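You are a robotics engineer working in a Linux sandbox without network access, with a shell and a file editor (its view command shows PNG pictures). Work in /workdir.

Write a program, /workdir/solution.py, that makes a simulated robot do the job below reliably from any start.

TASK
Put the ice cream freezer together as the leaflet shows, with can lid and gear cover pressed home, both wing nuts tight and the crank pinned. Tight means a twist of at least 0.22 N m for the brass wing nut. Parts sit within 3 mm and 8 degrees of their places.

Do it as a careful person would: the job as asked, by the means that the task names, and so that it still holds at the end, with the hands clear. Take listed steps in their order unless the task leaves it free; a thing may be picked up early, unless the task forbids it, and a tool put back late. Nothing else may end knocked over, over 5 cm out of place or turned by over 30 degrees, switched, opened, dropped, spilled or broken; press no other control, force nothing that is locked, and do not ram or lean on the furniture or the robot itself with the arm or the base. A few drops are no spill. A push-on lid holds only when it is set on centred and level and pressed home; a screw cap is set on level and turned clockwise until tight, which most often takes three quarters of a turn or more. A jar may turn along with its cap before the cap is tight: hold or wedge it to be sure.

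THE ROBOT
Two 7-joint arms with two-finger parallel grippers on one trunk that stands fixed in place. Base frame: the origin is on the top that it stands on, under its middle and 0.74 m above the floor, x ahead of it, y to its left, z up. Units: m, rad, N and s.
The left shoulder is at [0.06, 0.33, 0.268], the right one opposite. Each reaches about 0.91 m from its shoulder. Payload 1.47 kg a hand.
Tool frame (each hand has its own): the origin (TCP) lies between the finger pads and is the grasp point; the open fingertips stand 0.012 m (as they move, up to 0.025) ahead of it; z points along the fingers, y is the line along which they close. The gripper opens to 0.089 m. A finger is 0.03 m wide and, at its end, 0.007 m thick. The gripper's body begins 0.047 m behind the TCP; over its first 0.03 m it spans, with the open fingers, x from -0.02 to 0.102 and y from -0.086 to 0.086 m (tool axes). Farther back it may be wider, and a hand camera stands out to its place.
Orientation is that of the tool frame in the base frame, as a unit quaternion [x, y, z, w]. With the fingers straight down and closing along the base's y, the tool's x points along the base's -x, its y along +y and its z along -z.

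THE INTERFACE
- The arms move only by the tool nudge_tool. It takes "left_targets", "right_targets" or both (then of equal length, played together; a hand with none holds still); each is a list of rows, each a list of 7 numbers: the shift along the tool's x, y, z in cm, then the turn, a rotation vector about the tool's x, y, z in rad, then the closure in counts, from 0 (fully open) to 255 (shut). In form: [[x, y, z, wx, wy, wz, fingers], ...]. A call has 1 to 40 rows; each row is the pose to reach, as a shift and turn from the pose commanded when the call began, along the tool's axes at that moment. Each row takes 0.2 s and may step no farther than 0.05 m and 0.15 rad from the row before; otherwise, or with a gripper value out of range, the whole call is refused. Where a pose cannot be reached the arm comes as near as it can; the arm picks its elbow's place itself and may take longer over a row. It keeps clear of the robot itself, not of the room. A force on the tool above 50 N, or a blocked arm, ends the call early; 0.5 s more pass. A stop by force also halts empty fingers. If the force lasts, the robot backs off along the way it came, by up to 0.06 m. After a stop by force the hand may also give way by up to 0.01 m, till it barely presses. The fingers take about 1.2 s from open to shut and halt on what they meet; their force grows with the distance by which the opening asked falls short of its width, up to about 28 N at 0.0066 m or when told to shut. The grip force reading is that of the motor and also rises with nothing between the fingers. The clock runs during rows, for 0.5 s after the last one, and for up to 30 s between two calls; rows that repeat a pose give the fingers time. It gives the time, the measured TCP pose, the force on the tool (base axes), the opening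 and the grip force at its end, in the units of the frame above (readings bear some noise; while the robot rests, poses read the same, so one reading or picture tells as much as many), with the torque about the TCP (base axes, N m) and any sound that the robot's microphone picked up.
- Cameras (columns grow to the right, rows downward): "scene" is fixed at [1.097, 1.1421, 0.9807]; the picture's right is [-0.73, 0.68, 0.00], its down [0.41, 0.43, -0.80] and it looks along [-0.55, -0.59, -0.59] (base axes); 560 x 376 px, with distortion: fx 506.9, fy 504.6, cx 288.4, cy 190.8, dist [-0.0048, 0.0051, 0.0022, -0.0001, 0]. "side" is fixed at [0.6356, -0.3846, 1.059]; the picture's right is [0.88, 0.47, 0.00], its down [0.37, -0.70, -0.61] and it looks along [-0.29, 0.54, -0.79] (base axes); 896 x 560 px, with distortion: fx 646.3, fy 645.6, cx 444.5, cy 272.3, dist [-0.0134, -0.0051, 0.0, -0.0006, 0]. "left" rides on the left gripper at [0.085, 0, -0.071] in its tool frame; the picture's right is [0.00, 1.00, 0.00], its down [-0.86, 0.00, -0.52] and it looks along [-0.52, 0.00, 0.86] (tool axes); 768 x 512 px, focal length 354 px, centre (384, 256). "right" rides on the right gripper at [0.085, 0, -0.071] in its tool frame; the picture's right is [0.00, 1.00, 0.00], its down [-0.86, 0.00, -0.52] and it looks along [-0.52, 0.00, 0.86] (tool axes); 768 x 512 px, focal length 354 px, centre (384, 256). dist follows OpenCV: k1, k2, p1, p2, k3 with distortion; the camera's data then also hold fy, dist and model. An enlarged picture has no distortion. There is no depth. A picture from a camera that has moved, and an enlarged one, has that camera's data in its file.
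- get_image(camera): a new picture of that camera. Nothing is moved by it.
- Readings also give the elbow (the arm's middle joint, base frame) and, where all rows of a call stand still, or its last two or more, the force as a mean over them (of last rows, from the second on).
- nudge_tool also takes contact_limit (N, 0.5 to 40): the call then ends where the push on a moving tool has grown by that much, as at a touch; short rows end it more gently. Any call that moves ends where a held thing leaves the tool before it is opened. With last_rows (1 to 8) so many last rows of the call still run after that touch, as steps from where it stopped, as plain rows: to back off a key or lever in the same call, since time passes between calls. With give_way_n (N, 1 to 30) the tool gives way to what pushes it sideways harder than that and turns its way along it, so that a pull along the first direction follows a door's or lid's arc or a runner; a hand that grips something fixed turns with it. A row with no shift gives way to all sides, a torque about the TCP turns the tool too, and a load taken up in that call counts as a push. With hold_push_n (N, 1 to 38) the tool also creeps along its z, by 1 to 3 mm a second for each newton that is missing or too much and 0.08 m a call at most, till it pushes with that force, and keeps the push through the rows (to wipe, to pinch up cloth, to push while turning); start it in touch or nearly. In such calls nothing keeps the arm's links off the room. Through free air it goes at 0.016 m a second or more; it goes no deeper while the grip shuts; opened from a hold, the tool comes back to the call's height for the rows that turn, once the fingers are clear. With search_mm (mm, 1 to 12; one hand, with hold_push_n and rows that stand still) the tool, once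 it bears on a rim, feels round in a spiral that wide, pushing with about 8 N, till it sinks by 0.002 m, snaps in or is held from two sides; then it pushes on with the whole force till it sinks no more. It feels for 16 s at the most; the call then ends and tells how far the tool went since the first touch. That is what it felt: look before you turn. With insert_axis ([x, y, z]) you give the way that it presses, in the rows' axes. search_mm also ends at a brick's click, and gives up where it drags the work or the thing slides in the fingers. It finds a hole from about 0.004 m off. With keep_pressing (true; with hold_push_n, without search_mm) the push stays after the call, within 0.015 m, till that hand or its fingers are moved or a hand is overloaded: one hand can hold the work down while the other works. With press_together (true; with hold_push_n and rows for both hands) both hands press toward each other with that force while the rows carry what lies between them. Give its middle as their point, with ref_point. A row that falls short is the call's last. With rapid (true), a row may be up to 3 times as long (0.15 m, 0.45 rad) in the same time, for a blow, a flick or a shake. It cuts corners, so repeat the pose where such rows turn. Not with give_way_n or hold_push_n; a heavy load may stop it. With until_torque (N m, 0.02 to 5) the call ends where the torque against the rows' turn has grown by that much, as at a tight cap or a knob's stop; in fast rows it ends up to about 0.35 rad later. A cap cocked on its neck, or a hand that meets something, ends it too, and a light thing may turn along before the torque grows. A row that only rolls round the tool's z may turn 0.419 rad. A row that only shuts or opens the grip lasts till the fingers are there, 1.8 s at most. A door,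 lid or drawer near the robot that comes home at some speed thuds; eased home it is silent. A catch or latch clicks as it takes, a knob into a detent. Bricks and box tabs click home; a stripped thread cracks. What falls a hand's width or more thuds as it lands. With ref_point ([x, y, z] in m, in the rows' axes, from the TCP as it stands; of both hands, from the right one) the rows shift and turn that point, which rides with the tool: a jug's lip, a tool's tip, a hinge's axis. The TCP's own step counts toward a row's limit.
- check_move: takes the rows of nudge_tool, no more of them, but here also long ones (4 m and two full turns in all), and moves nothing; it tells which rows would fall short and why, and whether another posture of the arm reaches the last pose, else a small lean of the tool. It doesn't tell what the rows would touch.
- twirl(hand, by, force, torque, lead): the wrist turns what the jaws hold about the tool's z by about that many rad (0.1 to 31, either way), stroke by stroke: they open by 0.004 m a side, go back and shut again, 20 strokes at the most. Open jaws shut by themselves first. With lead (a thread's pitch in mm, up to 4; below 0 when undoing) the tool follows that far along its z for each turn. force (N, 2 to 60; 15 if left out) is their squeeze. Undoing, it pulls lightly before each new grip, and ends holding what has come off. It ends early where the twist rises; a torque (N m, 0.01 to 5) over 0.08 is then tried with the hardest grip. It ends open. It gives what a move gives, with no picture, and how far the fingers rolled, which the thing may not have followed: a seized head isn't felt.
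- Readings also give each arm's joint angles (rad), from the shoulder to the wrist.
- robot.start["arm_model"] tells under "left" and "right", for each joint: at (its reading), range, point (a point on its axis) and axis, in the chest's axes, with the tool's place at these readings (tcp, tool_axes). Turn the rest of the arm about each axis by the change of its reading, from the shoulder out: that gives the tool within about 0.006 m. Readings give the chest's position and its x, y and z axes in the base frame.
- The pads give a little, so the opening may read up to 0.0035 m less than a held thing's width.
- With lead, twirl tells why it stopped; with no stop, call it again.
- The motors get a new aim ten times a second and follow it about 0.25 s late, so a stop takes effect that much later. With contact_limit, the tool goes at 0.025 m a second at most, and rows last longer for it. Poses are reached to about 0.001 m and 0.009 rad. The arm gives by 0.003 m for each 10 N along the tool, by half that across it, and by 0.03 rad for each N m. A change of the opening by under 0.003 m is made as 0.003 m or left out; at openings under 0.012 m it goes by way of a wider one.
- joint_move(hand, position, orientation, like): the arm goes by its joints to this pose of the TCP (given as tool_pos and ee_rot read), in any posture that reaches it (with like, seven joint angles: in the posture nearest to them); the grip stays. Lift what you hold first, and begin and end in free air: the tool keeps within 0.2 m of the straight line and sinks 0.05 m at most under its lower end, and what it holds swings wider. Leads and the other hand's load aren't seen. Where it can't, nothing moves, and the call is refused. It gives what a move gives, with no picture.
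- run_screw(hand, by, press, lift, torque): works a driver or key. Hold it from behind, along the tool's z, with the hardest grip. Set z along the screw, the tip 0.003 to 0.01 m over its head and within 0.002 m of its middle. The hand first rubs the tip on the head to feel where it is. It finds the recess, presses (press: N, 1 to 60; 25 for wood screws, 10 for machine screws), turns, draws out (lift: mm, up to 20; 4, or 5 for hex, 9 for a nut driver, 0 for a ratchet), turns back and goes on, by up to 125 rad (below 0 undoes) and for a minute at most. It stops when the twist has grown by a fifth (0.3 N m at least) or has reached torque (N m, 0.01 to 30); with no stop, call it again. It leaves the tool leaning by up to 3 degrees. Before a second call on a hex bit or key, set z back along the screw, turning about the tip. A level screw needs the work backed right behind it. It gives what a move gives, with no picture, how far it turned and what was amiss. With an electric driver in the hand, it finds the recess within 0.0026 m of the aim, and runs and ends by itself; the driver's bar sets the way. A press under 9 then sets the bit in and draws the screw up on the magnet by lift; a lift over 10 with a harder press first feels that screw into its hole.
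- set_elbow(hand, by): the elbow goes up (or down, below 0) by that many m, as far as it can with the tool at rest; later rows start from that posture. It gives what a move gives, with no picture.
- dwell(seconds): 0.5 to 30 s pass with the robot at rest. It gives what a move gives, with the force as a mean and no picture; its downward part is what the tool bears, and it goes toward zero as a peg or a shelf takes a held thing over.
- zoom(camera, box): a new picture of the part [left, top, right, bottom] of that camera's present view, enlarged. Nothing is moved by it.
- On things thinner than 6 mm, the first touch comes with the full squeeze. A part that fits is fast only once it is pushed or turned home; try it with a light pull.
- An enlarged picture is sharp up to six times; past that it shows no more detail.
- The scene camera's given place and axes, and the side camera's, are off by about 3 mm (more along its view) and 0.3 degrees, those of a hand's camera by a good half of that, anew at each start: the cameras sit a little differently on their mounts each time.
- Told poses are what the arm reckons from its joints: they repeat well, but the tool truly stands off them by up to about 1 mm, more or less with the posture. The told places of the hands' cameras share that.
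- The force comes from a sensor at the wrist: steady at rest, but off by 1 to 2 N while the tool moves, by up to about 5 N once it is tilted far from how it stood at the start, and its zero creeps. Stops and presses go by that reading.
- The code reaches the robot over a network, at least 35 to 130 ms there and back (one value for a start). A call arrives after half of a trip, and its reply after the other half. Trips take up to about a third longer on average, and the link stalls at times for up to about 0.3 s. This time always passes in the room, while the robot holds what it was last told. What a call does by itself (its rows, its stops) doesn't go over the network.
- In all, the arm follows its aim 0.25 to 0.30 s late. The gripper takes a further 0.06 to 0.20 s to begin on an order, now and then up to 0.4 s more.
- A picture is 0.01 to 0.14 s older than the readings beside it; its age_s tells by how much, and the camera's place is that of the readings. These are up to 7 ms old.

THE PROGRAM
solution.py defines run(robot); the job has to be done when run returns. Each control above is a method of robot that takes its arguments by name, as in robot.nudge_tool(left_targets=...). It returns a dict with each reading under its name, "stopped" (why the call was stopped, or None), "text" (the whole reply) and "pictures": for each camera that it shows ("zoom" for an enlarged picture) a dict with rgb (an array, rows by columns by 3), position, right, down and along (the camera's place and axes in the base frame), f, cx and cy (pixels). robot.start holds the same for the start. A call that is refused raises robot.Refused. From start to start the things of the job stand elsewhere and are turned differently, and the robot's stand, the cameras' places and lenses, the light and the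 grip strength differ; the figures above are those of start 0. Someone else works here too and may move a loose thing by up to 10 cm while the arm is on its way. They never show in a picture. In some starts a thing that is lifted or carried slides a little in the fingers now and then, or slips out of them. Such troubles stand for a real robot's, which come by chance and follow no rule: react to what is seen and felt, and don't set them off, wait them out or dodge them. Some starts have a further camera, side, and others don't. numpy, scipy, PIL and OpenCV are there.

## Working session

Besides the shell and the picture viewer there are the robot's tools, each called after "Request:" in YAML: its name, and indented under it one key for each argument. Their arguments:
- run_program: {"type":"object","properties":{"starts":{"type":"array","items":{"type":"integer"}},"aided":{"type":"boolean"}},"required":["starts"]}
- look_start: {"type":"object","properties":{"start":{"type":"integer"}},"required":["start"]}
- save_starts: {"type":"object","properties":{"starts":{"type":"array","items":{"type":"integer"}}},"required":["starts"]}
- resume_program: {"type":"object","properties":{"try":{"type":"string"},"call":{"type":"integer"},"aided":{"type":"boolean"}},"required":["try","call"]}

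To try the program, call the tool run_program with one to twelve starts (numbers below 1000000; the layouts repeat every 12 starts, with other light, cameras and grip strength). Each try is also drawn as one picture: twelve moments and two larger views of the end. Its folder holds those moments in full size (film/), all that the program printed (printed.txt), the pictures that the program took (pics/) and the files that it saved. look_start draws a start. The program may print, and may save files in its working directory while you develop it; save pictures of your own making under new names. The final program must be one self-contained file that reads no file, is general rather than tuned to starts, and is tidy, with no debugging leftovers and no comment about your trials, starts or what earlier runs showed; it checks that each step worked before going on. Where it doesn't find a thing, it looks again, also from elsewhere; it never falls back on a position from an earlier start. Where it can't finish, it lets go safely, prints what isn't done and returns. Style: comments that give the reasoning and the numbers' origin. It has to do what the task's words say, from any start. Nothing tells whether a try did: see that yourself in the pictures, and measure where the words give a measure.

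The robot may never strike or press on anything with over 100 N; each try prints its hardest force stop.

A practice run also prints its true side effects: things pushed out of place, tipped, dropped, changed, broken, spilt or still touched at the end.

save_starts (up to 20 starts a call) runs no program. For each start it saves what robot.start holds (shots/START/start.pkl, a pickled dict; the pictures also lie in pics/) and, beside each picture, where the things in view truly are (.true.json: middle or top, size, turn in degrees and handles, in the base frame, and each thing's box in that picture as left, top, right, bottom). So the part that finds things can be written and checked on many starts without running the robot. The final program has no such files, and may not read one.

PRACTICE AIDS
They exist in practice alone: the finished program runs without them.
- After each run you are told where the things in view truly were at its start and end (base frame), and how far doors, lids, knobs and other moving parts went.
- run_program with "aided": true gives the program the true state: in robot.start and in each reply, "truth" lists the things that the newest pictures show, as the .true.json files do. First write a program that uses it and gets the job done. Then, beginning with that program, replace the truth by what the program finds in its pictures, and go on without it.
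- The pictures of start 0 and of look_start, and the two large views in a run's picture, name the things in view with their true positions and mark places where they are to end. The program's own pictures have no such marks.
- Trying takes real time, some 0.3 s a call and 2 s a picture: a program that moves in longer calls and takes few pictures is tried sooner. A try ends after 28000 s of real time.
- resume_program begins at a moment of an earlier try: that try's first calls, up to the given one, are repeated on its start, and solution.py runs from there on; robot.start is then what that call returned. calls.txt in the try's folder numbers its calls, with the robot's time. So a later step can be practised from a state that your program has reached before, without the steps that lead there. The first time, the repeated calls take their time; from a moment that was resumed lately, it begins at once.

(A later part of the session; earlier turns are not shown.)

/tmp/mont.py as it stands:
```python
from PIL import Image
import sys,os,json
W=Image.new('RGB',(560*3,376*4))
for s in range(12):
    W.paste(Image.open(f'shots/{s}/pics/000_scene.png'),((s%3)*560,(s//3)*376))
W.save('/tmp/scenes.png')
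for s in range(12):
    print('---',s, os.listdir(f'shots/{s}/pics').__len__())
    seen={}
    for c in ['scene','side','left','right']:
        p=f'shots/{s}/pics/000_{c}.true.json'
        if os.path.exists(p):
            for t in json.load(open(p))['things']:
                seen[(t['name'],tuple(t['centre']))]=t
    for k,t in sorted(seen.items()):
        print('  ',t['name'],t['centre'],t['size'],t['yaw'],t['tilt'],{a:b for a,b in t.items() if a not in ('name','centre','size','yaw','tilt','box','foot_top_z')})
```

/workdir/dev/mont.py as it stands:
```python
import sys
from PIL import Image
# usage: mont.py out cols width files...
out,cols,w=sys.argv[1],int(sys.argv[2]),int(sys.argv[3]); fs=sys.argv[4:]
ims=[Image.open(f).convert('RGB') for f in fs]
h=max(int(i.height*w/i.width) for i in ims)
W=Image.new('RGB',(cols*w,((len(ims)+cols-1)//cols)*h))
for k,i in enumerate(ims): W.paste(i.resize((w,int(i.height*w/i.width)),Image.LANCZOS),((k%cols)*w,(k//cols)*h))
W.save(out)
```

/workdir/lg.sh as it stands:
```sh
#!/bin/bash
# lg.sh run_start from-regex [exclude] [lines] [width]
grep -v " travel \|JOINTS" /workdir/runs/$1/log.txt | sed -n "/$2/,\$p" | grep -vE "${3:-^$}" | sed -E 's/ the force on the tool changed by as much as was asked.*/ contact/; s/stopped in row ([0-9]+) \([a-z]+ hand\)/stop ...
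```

```bash
cd /workdir && ./lg.sh 041_start83 "INSTALL nut 2" "" 70 170
```

```text
#### INSTALL nut 2
PLAN nut 2 cost 13.2 left grip 16 stop [445. 390. 9.] 30.8s
408 t=758.7 jaws l [286.9 757.8 380.9] F [0.1 -0.2 0.] Mz -0.01 w=59.3 
 fit#88 locate nut n=1 q=[0.7] d= [-0.41 -0.31 0.24] r= [0.27 -0.27 2.84]
412 t=763.6 close_in l [467.2 389.4 59.4] F [0.5 -0.7 0.3] Mz -0.07 w=59.3 
 fit#89 locate nut n=1 q=[0.71] d= [0.43 0.32 0.65] r= [-0.12 -0.19 0.22]
415 t=767.2 close_in l [456.5 376.8 26.7] F [0.5 -0.5 0.4] Mz -0.06 w=59.3 cl6 
416 t=769.2 jaws l [457.1 377.2 28.5] F [0.6 -1.5 4.7] Mz -0.07 w=48.0 
417 t=770.8 lift l [456.4 377.4 66.9] F [0.1 -0.7 0.] Mz -0.07 w=48.0 
 fit#90 rate nut n=1 q=[0.6] d= [-0.38 0.65 0.28] r= [-0.59 0.01 1.27]
 fit#91 rate nut n=1 q=[0.64] d= [-0.79 0.64 0.49] r= [-0.7 -0.17 1.17]
 fit#92 rate nut n=1 q=[0.7] d= [-0.1 0.13 0.12] r= [0.09 -0.22 0.53]
 fit#93 rate nut n=1 q=[0.68] d= [-0.16 0.14 0.14] r= [0.07 -0.26 0.52]
421 t=776.2 lay l [445.7 377.2 33.7] F [0.3 -0.5 0.1] Mz -0.04 w=48.0 cl8 
422 t=778.4 lay l [445.5 377.4 28.7] F [0.1 -0.5 0.5] Mz -0.05 w=48.0 cl3 stop8: contact
423 t=779.6 jaws l [445.4 377.4 28.7] F [0. -0.7 0.1] Mz -0.03 w=59.7 
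424 t=781.2 release l [445.2 387. 46.] F [0.3 -0.7 -0.2] Mz -0.04 w=59.7 
425 t=782.2 release l [445.6 410.1 89.7] F [0.5 -0.8 0.] Mz -0.06 w=59.7 
 fit#94 locate nut n=1 q=[0.35] d= [3.2 -0.18 0.17] r= [-0.08 0.12 1.99]
 fit#95 locate nut n=1 q=[0.79] d= [2.72 0.24 0.3] r= [0.42 16.24 0.]
PLAN nut 2 cost 9.5 left grip 3 stop [445. 379. 0.] 4.3s
428 t=788.7 jaws l [445.9 410.2 89.8] F [0.2 -0.9 0.] Mz -0.04 w=59.7 
 fit#96 locate nut n=1 q=[0.8] d= [-0.22 0.58 0.04] r= [-0.04 0.15 -0.14]
432 t=794.5 close_in l [447.5 367.8 58.5] F [-0.2 -0.2 0.2] Mz -0.01 w=59.7 
 fit#97 locate nut n=1 q=[0.78] d= [0.03 0.16 0.03] r= [0.07 0. 0.23]
435 t=798.2 close_in l [447.9 367.9 23.1] F [0.1 -0.3 0.] Mz -0.02 w=59.3 cl6 
436 t=800.1 jaws l [448.5 368.1 24.4] F [-1.2 -0.4 3.] Mz -0.01 w=46.8 
437 t=801.7 lift l [447.5 368.5 62.9] F [-0.1 -0.3 -0.7] Mz -0.02 w=46.8 
 fit#98 rate nut n=1 q=[0.73] d= [-0.14 -0.44 0.49] r= [0.22 -0.09 -0.13]
 fit#99 rate nut n=1 q=[0.71] d= [-0.4 -0.49 0.74] r= [0.29 0.04 -0.1]
 fit#100 rate nut n=1 q=[0.78] d= [0.11 -0.11 0.16] r= [0.29 0.41 0.07]
 fit#101 rate nut n=1 q=[0.8] d= [0.21 -0.05 0.07] r= [0.06 0.86 0.15]
451 t=820.3 lay l [444.7 379.3 37.4] F [0.6 -0.6 0.1] Mz -0.08 w=46.8 cl8 
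452 t=822.6 lay l [445. 379.5 32.] F [0.3 -1.2 0.3] Mz -0.03 w=26.9 cl3 stop9: contact
PRINT the nut 2 is not where it was; trying again
453 t=825.3 recover l [432. 422. 56.] F [0.4 -0.9 -0.2] Mz -0.05 w=3.5 cl15 
455 t=828.9 jaws l [446.3 408.6 264.3] F [0.3 -0.7 -0.1] Mz -0.05 w=88.5 heard: thud
 detect nut 2 2 (0,) [array([439., 344., 12.]), array([445., 340., 9.])] 1.2s
 detect nut 2 2 [] 3.9s
 fit#102 examine nut n=2 q=[0.18 0.13] d= [-0.49 0.38 0.36] r= [0.04 0.04 3.59]
 fit#103 examine nut n=2 q=[0.19 0.16] d= [-0.57 0.58 1.37] r= [3.76 15.12 -3.43]
 detect nut 2 3 (0,) [array([439., 344., 12.]), array([443., 345., 9.])] 1.4s
 detect nut 2 2 [] 3.6s
 fit#104 examine nut n=2 q=[0.3 0.07] d= [-1.24 -4.03 0.23] r= [0.07 -0.12 1.86]
 fit#105 examine nut n=2 q=[0.22 0.17] d= [-0.68 0.44 0.71] r= [-21.73 1.28 -4.17]
 detect nut 2 3 (0,) [array([440., 348., 12.]), array([439., 344., 9.])] 1.5s
 detect nut 2 2 [] 3.6s
 fit#106 examine nut n=2 q=[0.19 0.13] d= [-0.87 -3.78 0.17] r= [0.11 -0.01 2.98]
 fit#107 examine nut n=2 q=[0.16 0.22] d= [-0.94 -3.53 1.53] r= [-0.49 21.19 6.17]
 detect nut 2 3 (0,) [array([440., 347., 12.]), array([439., 342., 7.])] 1.1s
 detect nut 2 2 [] 4.6s
 fit#108 examine nut n=2 q=[0.17 0.11] d= [-0.77 -2.51 0.35] r= [0.03 -0.04 2.52]
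 fit#109 examine nut n=2 q=[0.26 0.18] d= [-0.09 -1.88 2.91] r= [9.36 3.35 -5.58]
493 t=892.9 jaws r [422.4 347. 269.5] F [0.1 0. -0.1] Mz 0.01 w=88.9 
 detect nut 2 3 (0,) [array([439., 345., 12.]), array([432., 346., 9.])] 1.4s
 detect nut 2 2 [] 3.2s
 fit#110 examine nut n=2 q=[0.23 0.07] d= [0.4 -1.35 0.26] r= [0.08 0.12 -5.87]
 fit#111 examine nut n=2 q=[0.14 0.2] d= [0.03 -1.3 1.41] r= [5.05 20.83 6.76]
 detect nut 2 13 {'doubt': 0.7} [array([439., 348., 12.]), array([434., 349., 8.])] 3.5s
 detect nut 2 2 [] 3.6s
 fit#112 examine nut n=2 q=[0.17 0.12] d= [0.44 -4.6 0.13] r= [-0. -0.02 2.49]
 fit#113 examine nut n=2 q=[0.28 0.14] d= [1.03 -4.47 2.63] r= [-17.79 5.82 -2.9]
PRINT the nut 2 is not to be seen; trying again
 detect nut 2 2 (0,) [array([440., 343., 12.]), array([445., 342., 7.])] 1.2s
 detect nut 2 2 [] 3.7s
 fit#114 examine nut n=2 q=[0.15 0.14] d= [-0.51 1.13 0.36] r= [-0.03 0.05 -2.01]
 fit#115 examine nut n=2 q=[0.29 0.15] d= [0.16 1.36 2.9] r= [-15.14 8.66 7.56]
 detect nut 2 3 (0,) [array([440., 343., 12.]), array([448., 344., 9.])] 1.5s
 detect nut 2 2 [] 4.2s
 fit#116 examine nut n=2 q=[0.21 0.15] d= [-0.74 0.58 0.42] r= [-0.1 0.15 -6.91]
```

View /workdir/runs/041_start83/film.png

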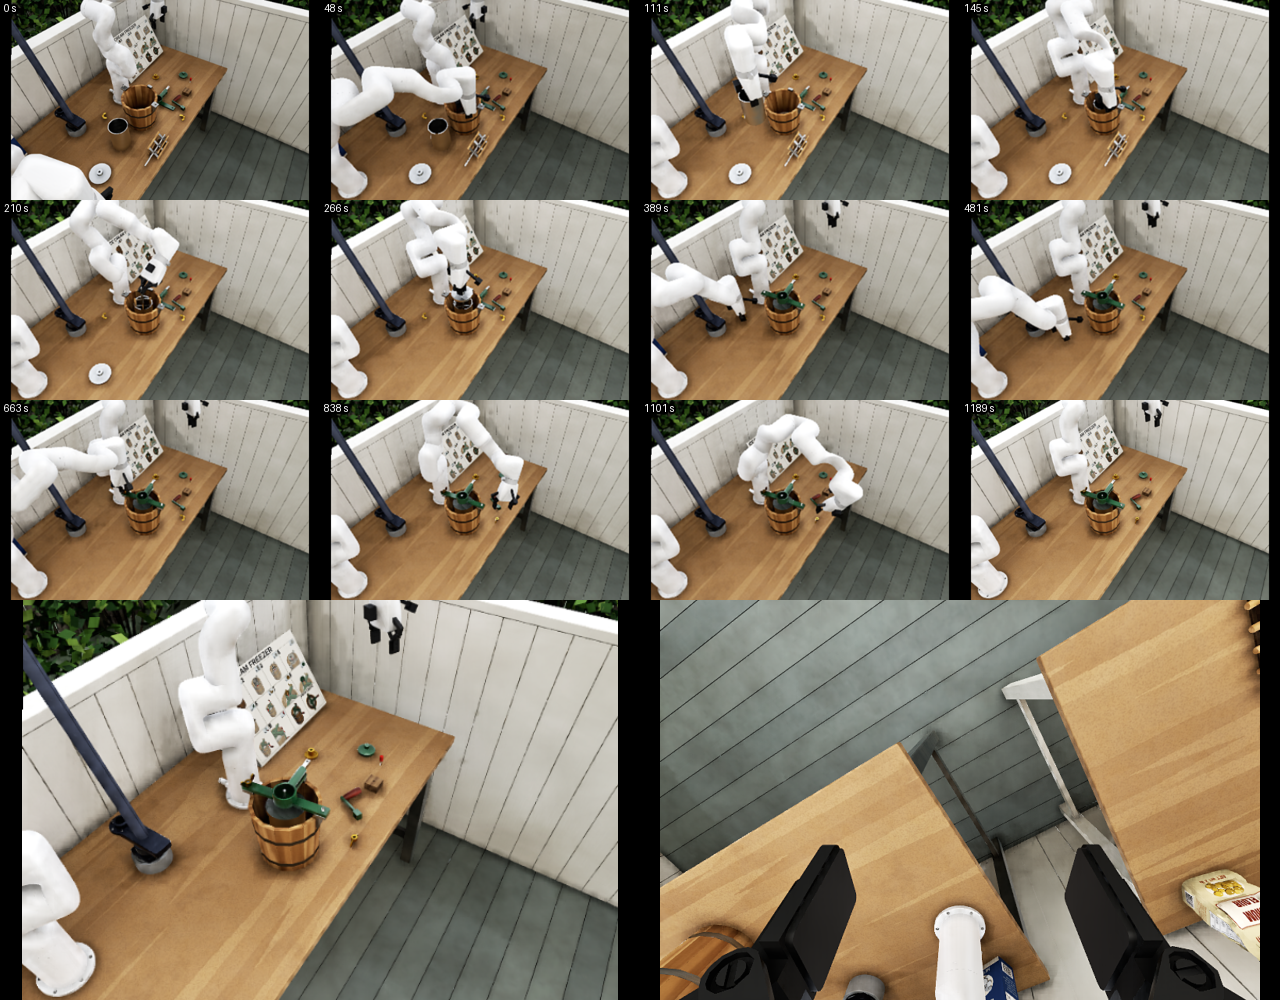

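```bash
cd /workdir && timeout 60 python3 dev/mont.py /tmp/m.png 2 700 runs/041_start83/f102_nut.jpg runs/041_start83/f104_nut.jpg runs/041_start83/f100_nut.jpg runs/041_start83/f106_nut.jpg
```

```text
(no output)
```

View /tmp/m.png

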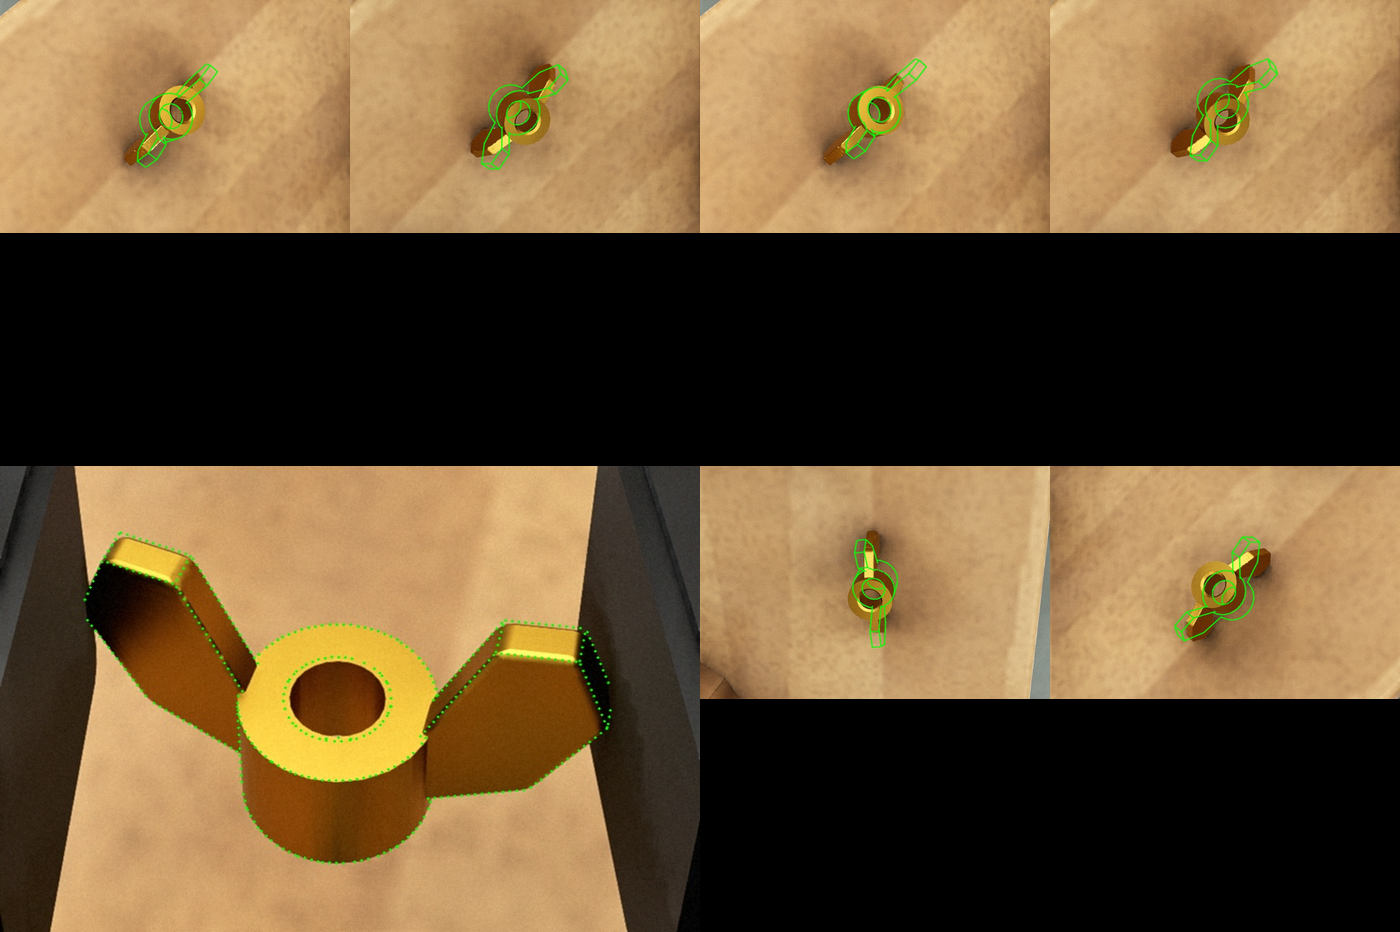

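```bash
cd /workdir && ./lg.sh 041_start85 "INSTALL crank" "detect| rate " 135 150 | grep -v "jaws\|close_in\|release"
```

```text
#### INSTALL crank
PLAN crank cost 13.7 left grip 13 stop [340. 63. 10.] 4.0s
 fit#145 locate crank n=1 q=[0.59] d= [0.08 0.45 0.23] r= [0.54 0.21 -0.08]
 fit#146 locate crank n=1 q=[0.61] d= [0.01 0.63 0.42] r= [0.69 0.28 -0.14]
 fit#147 locate crank n=1 q=[0.65] d= [-0.41 0.22 0.25] r= [-0.05 -0.07 -0.12]
685 t=1191.3 lift l [337.9 563.6 73.3] F [-0.6 -0.1 -0.9] Mz 0.04 w=23.6 
PRINT the crank is not where it was; trying again
 fit#150 examine frame n=2 q=[0.78 0.68] d= [-0.22 0.5 0.24] r= [0.25 -0.03 0.21]
 fit#151 examine crank n=2 q=[0.11 0.1] d= [2.3 7.94 -0.52] r= [-0.06 0.08 1.38]
 fit#152 examine crank n=2 q=[0.12 0.08] d= [5.8 0.11 2.81] r= [-14.67 -13.88 7.88]
 fit#153 examine crank n=2 q=[0.1 0.13] d= [-5.62 -2.92 0.14] r= [0.09 0.03 -1.62]
 fit#154 examine crank n=2 q=[0.09 0.12] d= [-3.52 -3.07 -0.42] r= [4.55 3.49 -4.98]
 fit#155 examine crank n=2 q=[0.55 0.4] d= [-0.37 -0.55 0.23] r= [0.03 0.19 0.24]
 fit#156 examine crank n=2 q=[0.43 0.56] d= [-0.8 -0.53 -1.2] r= [0.38 0.42 0.36]
 fit#157 examine crank n=2 q=[0.56 0.4] d= [0.06 -0.01 0.2] r= [0. 0.1 0.05]
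 fit#158 examine crank n=2 q=[0.43 0.55] d= [-0.48 0.1 -1.12] r= [0.15 0.06 0.12]
PLAN crank cost 8.2 left grip 4 stop [318. 97. 10.] 3.7s
 fit#159 locate crank n=1 q=[0.6] d= [-1.34 -0.69 0.23] r= [0.24 -0.6 -0.6]
 fit#160 locate crank n=1 q=[0.6] d= [-0.53 -0.08 -0.08] r= [-0.13 0.21 -0.09]
 fit#161 locate crank n=1 q=[0.62] d= [-0.45 -0.02 -0.11] r= [-0.17 0.22 -0.15]
727 t=1255.6 lift l [396.1 72.2 100.8] F [-1.7 -0.2 -2.2] Mz -0.09 w=23.6 
731 t=1262.9 lay l [400.7 123. 67.7] F [-2. -1.8 -0.2] Mz -0.27 w=23.6 cl8 
732 t=1265.5 lay l [401. 122.8 61.] F [-1.6 -2.2 1.3] Mz -0.27 w=23.6 cl3 stop10: contact
 fit#166 locate crank n=1 q=[0.62] d= [0.1 -0.55 -0.06] r= [0.4 0.31 0.19]
PLAN crank cost 4.7 left grip 0 stop False 0.4s
 fit#167 locate crank n=1 q=[0.7] d= [-0.91 1.02 -0.27] r= [0.05 -0.2 0.71]
 fit#168 locate crank n=1 q=[0.7] d= [0.11 -0.29 -0.45] r= [0.39 0.06 -0.13]
747 t=1283.5 lift l [307.2 91.1 71.4] F [-1.5 -0.3 -1.1] Mz -0.03 w=0.0 stop4: the held thing left the tool; the commanded pose is now the measured on
PRINT the crank is not where it was; trying again
 fit#169 examine frame n=2 q=[0.71 0.78] d= [0.02 -0.77 0.08] r= [-0.07 0.16 -0.05]
 fit#170 examine crank n=2 q=[0.14 0.1] d= [-7.89 1.18 -0.52] r= [0.09 -0.15 -0.82]
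 fit#171 examine crank n=2 q=[0.11 0.1] d= [-3.38 -3.11 1.98] r= [-22.1 0.98 -10.9]
 fit#172 examine crank n=2 q=[0.11 0.12] d= [-3.83 -4.85 0.15] r= [0.14 -0.16 -3.52]
 fit#173 examine crank n=2 q=[0.12 0.12] d= [-3.71 -3.47 -0.47] r= [4.21 3.43 -4.68]
 fit#174 examine crank n=2 q=[0.63 0.64] d= [-0.79 0.42 -0.03] r= [-0.12 0.14 -0.35]
 fit#175 examine crank n=2 q=[0.64 0.64] d= [0.14 0.03 0.06] r= [-0.09 0.01 0.08]
PLAN crank cost 4.2 left grip 0 stop False 0.4s
 fit#176 locate crank n=1 q=[0.64] d= [-0.08 0.38 -0.04] r= [0.04 0.28 -0.13]
 fit#177 locate crank n=1 q=[0.66] d= [0.25 0.02 -0.12] r= [0. 0.25 0.12]
782 t=1326.9 lift l [304.1 91. 72.1] F [-1.7 0.1 -1.8] Mz -0.03 w=24.0 
795 t=1355.5 sight l [173. 416.1 273.2] F [-0.2 -0.9 -1.2] Mz 0.12 w=24.0 
798 t=1358.8 sight l [252.9 496.9 273.8] F [-0.4 -1.2 -1.2] Mz 0.15 w=24.0 
801 t=1361.5 sight l [212.7 456.2 233.8] F [-0.1 -0.9 -1.] Mz 0.09 w=24.0 
 fit#182 sight frame n=2 q=[0.68 0.7] d= [-0.6 0.76 -0.76] r= [-0.07 -0.05 -0.17]
802 t=1362.6 insert l [213.5 453.6 233.6] F [-0.3 -1. -0.8] Mz 0.12 w=24.0 cl10 
804 t=1364.0 insert l [216.8 445.7 234.] F [-0.2 -1.3 -1.] Mz 0.13 w=24.0 
805 t=1366.3 insert l [218.1 440.5 233.3] F [-0.4 -0.8 -1.1] Mz 0.12 w=24.0 cl5 stop8: contact
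806 t=1367.5 insert l [218.2 440.6 233.2] F [-0.2 -1. -0.7] Mz 0.11 w=24.0 cl5 stop3: contact
808 t=1370.7 insert l [222.3 428.7 233.3] F [-0.9 -3.4 1.3] Mz 0.08 w=24.0 {'hold_push_n': 7, 'search_mm': 3, 'insert_axis': [-0.40663089817435866, -0
809 t=1372.3 insert l [223.3 427.6 233.5] F [0.3 -2.3 0.4] Mz 0.09 w=24.0 cl5 stop6: contact
810 t=1373.8 insert l [223.4 427.4 233.6] F [-0.2 -0.6 0.3] Mz 0.12 w=24.0 cl5 stop5: contact
SHORT crank 21.02 lean [0. 0. 0.]
PRINT the crank does not go home; trying again
811 t=1376.0 mount l [212.7 456.7 232.9] F [-0.1 -0.9 -0.9] Mz 0.1 w=24.0 
814 t=1379.0 sight l [172.1 417.1 272.9] F [-0.1 -1.1 -0.9] Mz 0.1 w=24.0 
817 t=1382.3 sight l [252.6 497.1 273.] F [-0.2 -1.1 -0.9] Mz 0.11 w=24.0 
820 t=1385.1 sight l [212.2 456.6 232.8] F [-0.1 -1.1 -0.8] Mz 0.09 w=24.0 
 fit#189 sight frame n=2 q=[0.71 0.68] d= [0.05 -0.03 0.01] r= [0.06 -0.05 -0.11]
821 t=1386.1 insert l [213.8 453.5 233.8] F [0.2 -1. -0.9] Mz 0.06 w=24.0 cl10 
823 t=1387.5 insert l [216.1 445.1 233.9] F [0.1 -0.9 -1.1] Mz 0.06 w=24.0 
824 t=1390.6 insert l [220.7 434. 232.9] F [3.4 -2.1 -4.8] Mz 0.18 w=24.0 cl5 stop13: contact
825 t=1392.4 insert l [222.1 430.8 233.2] F [-0.2 -0.9 -0.5] Mz 0.07 w=24.0 cl5 stop6: contact
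826 t=1393.7 insert l [222.1 430.8 233.1] F [-0.9 -1.5 0.1] Mz 0.06 w=24.0 cl5 stop3: contact
828 t=1402.0 insert l [224.8 424.8 233.2] F [0. -2.8 1.2] Mz 0.16 w=24.0 {'hold_push_n': 7, 'search_mm': 3, 'insert_axis': [-0.40914677085434764, 0.01
829 t=1403.6 insert l [225.4 424.4 233.2] F [1.6 -2.8 1.2] Mz 0.12 w=24.0 cl5 stop5: contact
830 t=1405.1 insert l [225.6 424. 233.2] F [0.2 -2.3 1.2] Mz 0.15 w=24.0 cl5 stop5: contact
831 t=1406.5 insert l [225.9 423.7 233.2] F [-0.6 -2.3 1.7] Mz 0.17 w=24.0 cl5 stop5: contact
832 t=1408.0 insert l [225.9 423.5 233.3] F [-0.5 -1.9 1.1] Mz 0.14 w=24.0 cl5 stop4: contact
SHORT crank 16.22 lean [0. 0. 0.]
PRINT the crank does not go home; trying again
833 t=1410.4 mount l [213.4 457.2 232.9] F [0. -1.2 -1.] Mz 0.1 w=24.0 
836 t=1413.4 sight l [172.6 415.9 273.7] F [0. -1.2 -0.9] Mz 0.09 w=24.0 
839 t=1416.8 sight l [252.4 496.1 273.5] F [-0.1 -1. -1.1] Mz 0.1 w=24.0 
842 t=1419.5 sight l [212.1 455.8 233.9] F [-0.3 -1.1 -1.1] Mz 0.13 w=24.0 
 fit#196 sight frame n=2 q=[0.59 0.64] d= [0.73 -0.27 0.39] r= [0.08 -0.12 0.21]
843 t=1420.5 insert l [214.4 451.9 234.3] F [-0.3 -1.2 -0.9] Mz 0.14 w=24.0 cl10 
845 t=1421.9 insert l [216.8 444.6 234.6] F [-0.2 -1.2 -1.1] Mz 0.11 w=24.0 
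846 t=1424.1 insert l [218.6 439.2 233.2] F [-0.5 -1.5 -4.7] Mz 0.11 w=24.0 cl5 stop8: contact
847 t=1426.1 insert l [221.2 433. 232.9] F [0.4 -2.9 -5.4] Mz 0.16 w=24.0 cl5 stop7: contact
848 t=1427.4 insert l [221.5 432.6 232.9] F [-0.2 -2.2 -6.] Mz 0.11 w=24.0 cl5 stop4: contact
849 t=1428.6 insert l [221.4 432.4 233.5] F [-0.8 0. -6.1] Mz 0.13 w=24.0 cl5 stop3: contact
851 t=1434.3 insert l [230.5 408.8 233.1] F [-0.8 0.5 -0.9] Mz 0.1 w=24.0 {'hold_push_n': 7, 'search_mm': 3, 'insert_axis': [-0.4098819331417452, 0.00
852 t=1435.8 insert l [230.9 408.7 233.2] F [-0.7 -0.4 -0.8] Mz 0.15 w=24.0 cl5 stop5: contact
SHORT crank 2.091 lean [0. 0. 0.]
PRINT the crank does not go home; trying again
853 t=1439.0 mount l [213.3 455.6 233.2] F [-0.4 -1.2 -0.6] Mz 0.15 w=24.0 
PRINT the crank is not where it was; trying again
 fit#201 examine crank n=2 q=[0.45 0.6] d= [-0.23 -0.56 -0.25] r= [0.1 -0.19 -0.74]
 fit#202 examine crank n=2 q=[0.45 0.59] d= [-0.04 0.09 -0.2] r= [0.1 -0.08 0.]
 fit#203 examine crank n=2 q=[0.47 0.6] d= [-0. -0.02 -0.37] r= [0.08 -0.05 -0.01]
PLAN crank cost 11.8 left grip 13 stop [171. 596. 10.] 5.6s
 fit#204 locate crank n=1 q=[0.59] d= [-0.56 -0.25 0.01] r= [0.08 -0.1 0.07]
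 fit#205 locate crank n=1 q=[0.71] d= [-0.12 0.78 1.25] r= [0.74 -0.73 -0.27]
 fit#206 locate crank n=1 q=[0.58] d= [0.49 0.47 0.01] r= [-0.06 0.03 0.11]
 fit#207 locate crank n=1 q=[0.56] d= [0.44 0.34 -0.1] r= [-0.15 0.07 0.13]
877 t=1481.9 lift l [148.8 595.4 72.] F [-1.1 -0.5 -0.4] Mz 0.06 w=23.6 
891 t=1502.3 lay l [190.1 510.7 63.2] F [-1.2 -4. 1.4] Mz -0.53 w=23.6 cl8 
892 t=1504.9 lay l [189.5 511.2 56.5] F [-1.1 -3.7 2.6] Mz -0.46 w=23.6 cl3 stop10: contact
 fit#212 locate crank n=1 q=[0.63] d= [-0.44 -0.18 0.03] r= [0.06 0.04 -0.08]
PLAN crank cost 6.2 left grip 1 stop False 0.3s
 fit#213 locate crank n=1 q=[0.8] d= [-0.34 0.19 0.14] r= [0.11 -0.11 -0.13]
 fit#214 locate crank n=1 q=[0.75] d= [-0.09 0.38 0.42] r= [0.01 -0.05 0.04]
```

View /workdir/runs/041_start85/film.png

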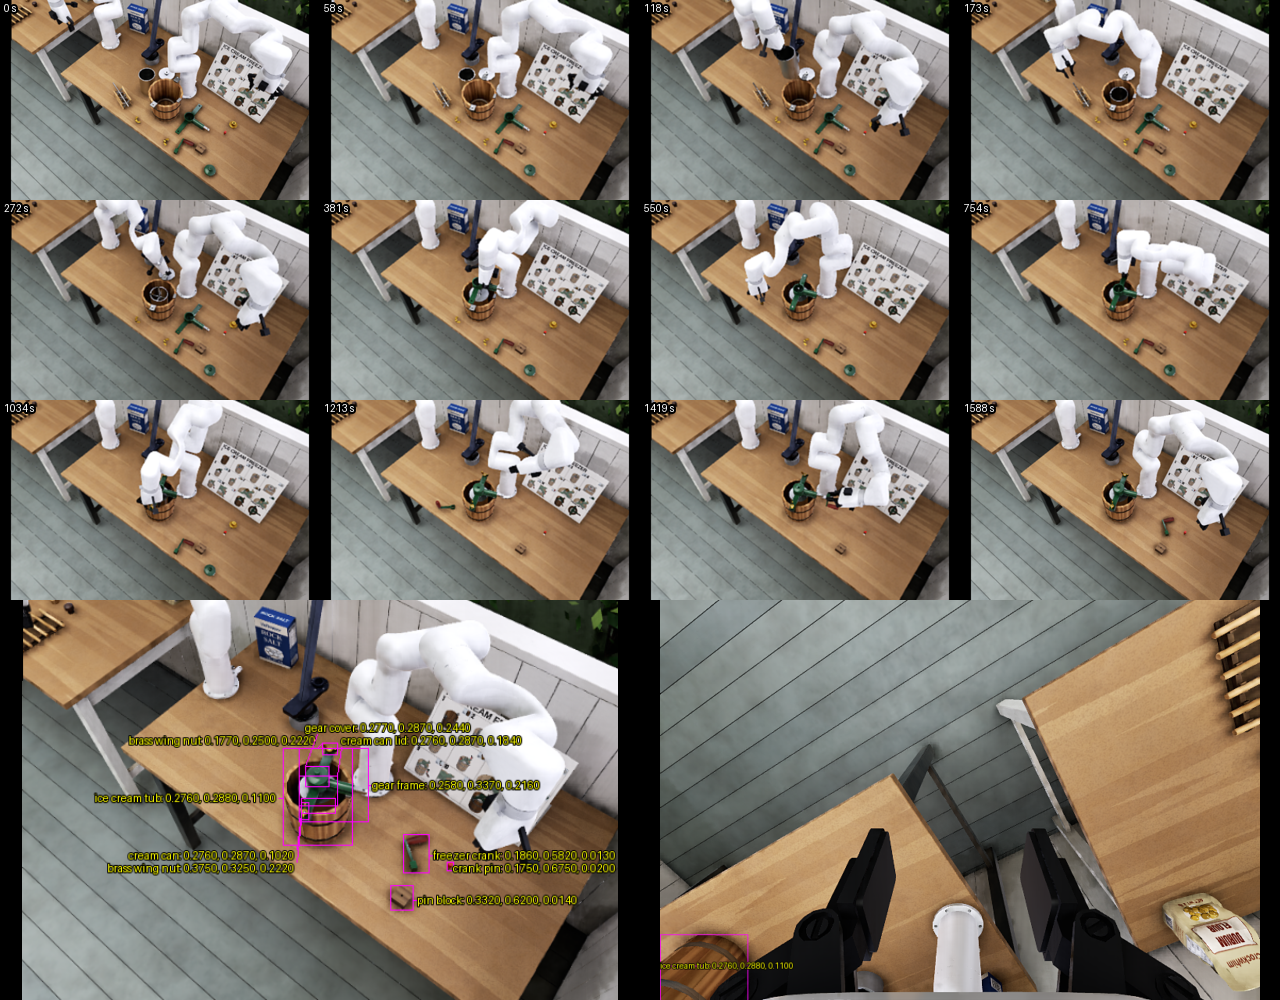

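```bash
cd /workdir && grep -E "^(80[2-9]|810|82[3-9]|84[5-9]|85[0-4]) |fit#(17[89]|18[0-9]|19[0-9]|200) " runs/041_start85/log.txt | sed -E 's/ +/ /g; s/\{.hold_push_n.*\]\}/SEARCH/' | cut -c1-330; echo; sed -n '/fit#214/,$p' runs/041_start85/log.txt | sed -E 's/ +/ /g' | head -24 | cut -c1-420
```

```text
 fit#178 rate crank n=1 q=[0.64] d= [ 0.06 -0.34 0.41] r= [-1.09 0.2 -0.4 ]
 fit#179 rate crank n=1 q=[0.65] d= [ 0.27 -0.39 -0.41] r= [-0.73 1.34 -0.39]
 fit#180 rate crank n=1 q=[0.6] d= [-0.04 0.46 -0.94] r= [-0.2 0.9 1.02]
 fit#181 rate crank n=1 q=[0.54] d= [-0.18 0.43 -1.2 ] r= [ 0.09 -2.62 0.88]
 fit#182 sight frame n=2 q=[0.68 0.7 ] d= [-0.6 0.76 -0.76] r= [-0.07 -0.05 -0.17]
802 t=1362.6 insert l [213.5 453.6 233.6] F [-0.3 -1. -0.8] M [ 0.08 -0.02 0.12] w=24.0 {'contact_limit': 10} 
 fit#183 rate crank n=1 q=[0.58] d= [-0.46 -0.1 -0.18] r= [0.1 0.17 0.12]
 fit#184 rate crank n=1 q=[0.52] d= [ 0.31 0.28 -0.11] r= [ 0.12 -4.63 -0.03]
804 t=1364.0 insert l [216.8 445.7 234. ] F [-0.2 -1.3 -1. ] M [ 0.08 -0.01 0.13] w=24.0 
805 t=1366.3 insert l [218.1 440.5 233.3] F [-0.4 -0.8 -1.1] M [ 0.03 -0.04 0.12] w=24.0 {'contact_limit': 5} stopped in row 8 (left hand): the force on the tool changed by as much as was asked; the commanded pose now lies on the row's line, as far along as the tool got
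806 t=1367.5 insert l [218.2 440.6 233.2] F [-0.2 -1. -0.7] M [0.1 0. 0.11] w=24.0 {'contact_limit': 5} stopped in row 3 (left hand): the force on the tool changed by as much as was asked; the commanded pose now lies on the row's line, as far along as the tool got
 fit#185 rate crank n=1 q=[0.63] d= [-0.18 -0.03 -0.08] r= [0.03 0.36 0.1 ]
 fit#186 rate crank n=1 q=[0.62] d= [-0.37 -0.06 -0.14] r= [ 0.13 0.42 -0.58]
808 t=1370.7 insert l [222.3 428.7 233.3] F [-0.9 -3.4 1.3] M [ 0.17 -0.12 0.08] w=24.0 SEARCH the left tool went since the first touch: [0.0035, -0.0111, 0.0002] | stopped in row 3 (left hand): it sank and bears again, or is held from two sides; the commanded pose is now the measured one
809 t=1372.3 insert l [223.3 427.6 233.5] F [ 0.3 -2.3 0.4] M [ 0.19 -0.13 0.09] w=24.0 {'contact_limit': 5} stopped in row 6 (left hand): the force on the tool changed by as much as was asked; the commanded pose now lies on the row's line, as far along as the tool got
810 t=1373.8 insert l [223.4 427.4 233.6] F [-0.2 -0.6 0.3] M [ 0.04 -0.03 0.12] w=24.0 {'contact_limit': 5} stopped in row 5 (left hand): the force on the tool changed by as much as was asked; the commanded pose now lies on the row's line, as far along as the tool got
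 fit#187 rate crank n=1 q=[0.69] d= [-0.09 0.14 -0.05] r= [-0.12 -0.64 0.39]
 fit#188 rate crank n=1 q=[0.7] d= [-0.75 0.14 -0.4 ] r= [-0.05 -1.81 0.02]
 fit#189 sight frame n=2 q=[0.71 0.68] d= [ 0.05 -0.03 0.01] r= [ 0.06 -0.05 -0.11]
 fit#190 rate crank n=1 q=[0.74] d= [-0.1 -0.02 -0.06] r= [ 0.01 -0.37 0.01]
 fit#191 rate crank n=1 q=[0.73] d= [-0.24 -0.03 -0.15] r= [ 0.03 -0.82 -0.02]
823 t=1387.5 insert l [216.1 445.1 233.9] F [ 0.1 -0.9 -1.1] M [ 0.05 -0.01 0.06] w=24.0 
824 t=1390.6 insert l [220.7 434. 232.9] F [ 3.4 -2.1 -4.8] M [ 0.14 -0.07 0.18] w=24.0 {'contact_limit': 5} stopped in row 13 (left hand): the force on the tool changed by as much as was asked; the commanded pose now lies on the row's line, as far along as the tool got
825 t=1392.4 insert l [222.1 430.8 233.2] F [-0.2 -0.9 -0.5] M [ 0.26 -0.02 0.07] w=24.0 {'contact_limit': 5} stopped in row 6 (left hand): the force on the tool changed by as much as was asked; the commanded pose now lies on the row's line, as far along as the tool got
826 t=1393.7 insert l [222.1 430.8 233.1] F [-0.9 -1.5 0.1] M [ 0.35 -0.06 0.06] w=24.0 {'contact_limit': 5} stopped in row 3 (left hand): the force on the tool changed by as much as was asked; the commanded pose now lies on the row's line, as far along as the tool got
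 fit#192 rate crank n=1 q=[0.77] d= [ 0.07 -0.01 0.06] r= [ 0.02 0.1 -0.02]
 fit#193 rate crank n=1 q=[0.77] d= [ 0.13 -0.01 0.09] r= [ 0.01 0.2 -0.01]
828 t=1402.0 insert l [224.8 424.8 233.2] F [ 0. -2.8 1.2] M [ 0.31 -0.01 0.16] w=24.0 SEARCH the left tool went since the first touch: [0.0027, -0.0057, 0.0001] | stopped in row 3 (left hand): it sank and bears again, or is held from two sides; the commanded pose is now the measured one
829 t=1403.6 insert l [225.4 424.4 233.2] F [ 1.6 -2.8 1.2] M [0.27 0.02 0.12] w=24.0 {'contact_limit': 5} stopped in row 5 (left hand): the force on the tool changed by as much as was asked; the commanded pose now lies on the row's line, as far along as the tool got
 fit#194 rate crank n=1 q=[0.71] d= [-0.47 -0.01 -0.16] r= [ 0.14 0.82 -0.43]
 fit#195 rate crank n=1 q=[0.54] d= [-0.04 -0.24 -0.04] r= [ 0.04 -3.43 0.33]
 fit#196 sight frame n=2 q=[0.59 0.64] d= [ 0.73 -0.27 0.39] r= [ 0.08 -0.12 0.21]
 fit#197 rate crank n=1 q=[0.72] d= [-0.14 -0.1 -0.01] r= [ 0.13 -0.16 0.32]
 fit#198 rate crank n=1 q=[0.71] d= [-0.18 -0.1 -0.03] r= [ 0.13 -0.24 0.31]
845 t=1421.9 insert l [216.8 444.6 234.6] F [-0.2 -1.2 -1.1] M [ 0.06 -0.02 0.11] w=24.0 
846 t=1424.1 insert l [218.6 439.2 233.2] F [-0.5 -1.5 -4.7] M [0.19 0.06 0.11] w=24.0 {'contact_limit': 5} stopped in row 8 (left hand): the force on the tool changed by as much as was asked; the commanded pose now lies on the row's line, as far along as the tool got
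847 t=1426.1 insert l [221.2 433. 232.9] F [ 0.4 -2.9 -5.4] M [ 0.22 -0.01 0.16] w=24.0 {'contact_limit': 5} stopped in row 7 (left hand): the force on the tool changed by as much as was asked; the commanded pose now lies on the row's line, as far along as the tool got
848 t=1427.4 insert l [221.5 432.6 232.9] F [-0.2 -2.2 -6. ] M [0.23 0.02 0.11] w=24.0 {'contact_limit': 5} stopped in row 4 (left hand): the force on the tool changed by as much as was asked; the commanded pose now lies on the row's line, as far along as the tool got
849 t=1428.6 insert l [221.4 432.4 233.5] F [-0.8 0. -6.1] M [0.18 0.05 0.13] w=24.0 {'contact_limit': 5} stopped in row 3 (left hand): the force on the tool changed by as much as was asked; the commanded pose now lies on the row's line, as far along as the tool got
 fit#199 rate crank n=1 q=[0.71] d= [-0.13 0.05 -0.03] r= [-0.12 0.37 -0.31]
 fit#200 rate crank n=1 q=[0.75] d= [0.49 0.05 0.28] r= [-0.13 1.64 0.26]
851 t=1434.3 insert l [230.5 408.8 233.1] F [-0.8 0.5 -0.9] M [0.07 0. 0.1 ] w=24.0 SEARCH the left tool went since the first touch: [0.0057, -0.0142, -0.0008] | stopped in row 3 (left hand): it sank and bears again, or is held from two sides; the commanded pose is now the measured one
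852 t=1435.8 insert l [230.9 408.7 233.2] F [-0.7 -0.4 -0.8] M [ 0.05 -0.05 0.15] w=24.0 {'contact_limit': 5} stopped in row 5 (left hand): the force on the tool changed by as much as was asked; the commanded pose now lies on the row's line, as far along as the tool got
853 t=1439.0 mount l [213.3 455.6 233.2] F [-0.4 -1.2 -0.6] M [ 0.12 -0.02 0.15] w=24.0 
854 t=1445.7 travel l [166.4 529.7 231.1] F [-0.7 -0.4 -0.8] M [ 0.04 -0.08 0.1 ] w=24.0 

 fit#214 locate crank n=1 q=[0.75] d= [-0.09 0.38 0.42] r= [ 0.01 -0.05 0.04]
905 t=1520.3 close_in l [170.3 606.8 32.1] F [-1.4 -0.1 0.2] M [ 0.03 -0.17 0.09] w=39.6 {'contact_limit': 6} 
906 t=1521.7 jaws l [170.2 606.7 32. ] F [-1.3 -0.2 0.2] M [ 0.02 -0.19 0.09] w=24.0 
907 t=1523.3 lift l [169.4 607.4 71.8] F [-1. -0.4 -0.9] M [ 0.1 -0.11 0.06] w=24.0 
 fit#215 rate crank n=1 q=[0.69] d= [0.04 0.29 0.13] r= [ 0.15 -0.16 -0.03]
 fit#216 rate crank n=1 q=[0.71] d= [-0.14 0.31 0.21] r= [ 0.13 -0.09 -0.05]
909 t=1528.1 travel l [198.1 531.6 130.4] F [-0.7 -0.5 -0.8] M [ 0.08 -0.11 0.09] w=24.0 
910 t=1529.1 travel l [198.5 531.6 131.2] F [-0.6 -0.4 -1.2] M [ 0.04 -0.1 0.09] w=24.0 
911 t=1531.7 travel l [210.1 491.1 179.2] F [-0.5 -0.7 -0.3] M [ 0.05 -0.06 0.12] w=0.0 stopped in row 11 (left hand): the held thing left the tool; the commanded pose is now the measured one
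PRINT the crank is not where it was; trying again
912 t=1533.5 travel l [185.3 432.3 417.6] F [-0.6 -0.5 -0.3] M [ 0.03 -0.06 0.12] w=0.0 
913 t=1535.5 jaws l [185.4 432.4 417.5] F [-0.5 -0.6 0. ] M [ 0.06 -0.04 0.1 ] w=88.3 
916 t=1538.5 travel l [272.8 463.7 412.5] F [-0.5 -1.5 0.7] M [ 0.24 -0.03 0.08] w=88.3 
 fit#217 examine frame n=2 q=[0.74 0.56] d= [ 0.3 0.33 -0. ] r= [-0.24 0.22 0.04]
919 t=1541.3 travel l [182.4 490.3 303.8] F [-0.1 -0.5 -0.2] M [ 0.05 -0.02 0.06] w=88.3 
922 t=1544.2 travel l [236.7 509.3 298.7] F [-0.8 -1.5 0.5] M [ 0.19 -0.05 0.11] w=88.3 
 fit#218 examine crank n=2 q=[0.16 0.09] d= [ 3.61 7.31 -0.34] r= [-0.03 0.09 1.96]
 fit#219 examine crank n=2 q=[0.09 0.12] d= [ 3.57 -0.55 2.69] r= [-16.18 -15.29 12.41]
 fit#220 examine crank n=2 q=[0.12 0.14] d= [-4.5 -2.14 -0.03] r= [ 0.19 -0.11 -4.39]
 fit#221 examine crank n=2 q=[0.09 0.13] d= [4.82 2.24 0.12] r= [ 7.97 -0.79 5.15]
925 t=1548.0 travel l [171.4 525.3 310.9] F [-0.5 -0.5 0.5] M [ 0.1 -0.05 0.06] w=88.3 
927 t=1549.7 travel l [ 72.2 525.3 316.1] F [-0.6 0. -0.2] M [-0.02 -0.08 0.08] w=88.3 
 detect crank 2 (0,) [array([193., 571., 12.])] 0.7s
929 t=1552.8 travel l [116.2 610.5 134.8] F [-0.9 0. -1.2] M [-0.03 -0.23 0.06] w=88.3 
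```

```bash
cd /workdir && sed -n '/^929 /,$p' runs/041_start85/log.txt | sed -E 's/ +/ /g' | head -12 | cut -c1-520; grep -h "SHORT crank\|RESULT crank" runs/041*/log.txt | cut -c1-80; grep -c REFUSED runs/03[0-9]*/log.txt | grep -v ":0"; ls runs/041_start85/ck_09*
```

```text
929 t=1552.8 travel l [116.2 610.5 134.8] F [-0.9 0. -1.2] M [-0.03 -0.23 0.06] w=88.3 
932 t=1556.0 travel l [172. 628.9 148.6] F [-1. 0.1 -0.8] M [-0.05 -0.19 0.08] w=88.3 
 detect crank 2 [array([192., 571., 12.])] 0.6s
 fit#222 examine crank n=2 q=[0.56 0.63] d= [-1.43 -0.1 -0.27] r= [ 0.09 -0.53 -0.84]
 fit#223 examine crank n=2 q=[0.57 0.63] d= [-0.01 -0.01 -0.22] r= [-0.06 -0.2 0.05]
PLAN crank cost 15.8 left grip 11 stop [177. 819. 10.] 3.7s
935 t=1563.1 jaws l [172. 629. 148.5] F [-1. 0.1 -0.4] M [-0.04 -0.15 0.08] w=39.1 
936 t=1565.8 travel l [106. 563. 82.3] F [-0.5 0.3 -0.8] M [-0.06 -0.17 0.02] w=39.1 
 fit#224 locate crank n=1 q=[0.55] d= [ 1.25 -0.51 0.37] r= [-0.09 -0.02 0.39]
 fit#225 locate crank n=1 q=[0.55] d= [ 0.47 -0.15 0.66] r= [-0.15 0.11 0.17]
939 t=1568.2 close_in l [128.8 552.9 57.4] F [-1.5 0.1 -0.9] M [-0.03 -0.26 0.09] w=39.1 
 fit#226 locate crank n=1 q=[0.6] d= [-0.19 0.17 0.63] r= [ 0.18 0.18 -0.12]
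SHORT crank 0.7942 lean [0. 0. 0.]
RESULT crank in frame [  0.5 110.   19.6] [-0.5  0.2 -0.8] t=1531 wall 2487 cpu 
SHORT crank -0.8123 lean [0. 0. 0.]
RESULT crank in frame [ -0.5 109.5  20.8] [-2.  -0.   0.1] t=1499 wall 2253 cpu 
SHORT crank 0.2887 lean [0. 0. 0.]
RESULT crank in frame [  0.  110.1  21.6] [-2.5  0.2 -0. ] t=1378 wall 2110 cpu 
SHORT crank -0.1502 lean [0. 0. 0.]
RESULT crank in frame [  0.2 109.2  19.9] [-0.6  0.2 -0.1] t=1194 wall 1938 cpu 
SHORT crank 0.282 lean [0. 0. 0.]
RESULT crank in frame [  0.1 109.1  19.7] [-1.8  0.7 -0.1] t=1159 wall 1890 cpu 
SHORT crank 21.02 lean [0. 0. 0.]
SHORT crank 16.22 lean [0. 0. 0.]
SHORT crank 2.091 lean [0. 0. 0.]
SHORT crank 0.1765 lean [0. 0. 0.]
RESULT crank in frame [ -0.6 110.1  20.8] [-1.7 -0.2  0.2] t=1201 wall 1925 cpu 
SHORT crank -1.144 lean [0. 0. 0.]
RESULT crank in frame [ -0.1 110.1  22.4] [-2.  -0.1  0. ] t=1214 wall 1896 cpu 
runs/031_start44/log.txt:1
runs/034_start48/log.txt:1
runs/034_start49/log.txt:1
runs/041_start85/ck_0911_crank.pkl
runs/041_start85/ck_0944_crank.pkl
runs/041_start85/ck_0945_crank.pkl
```

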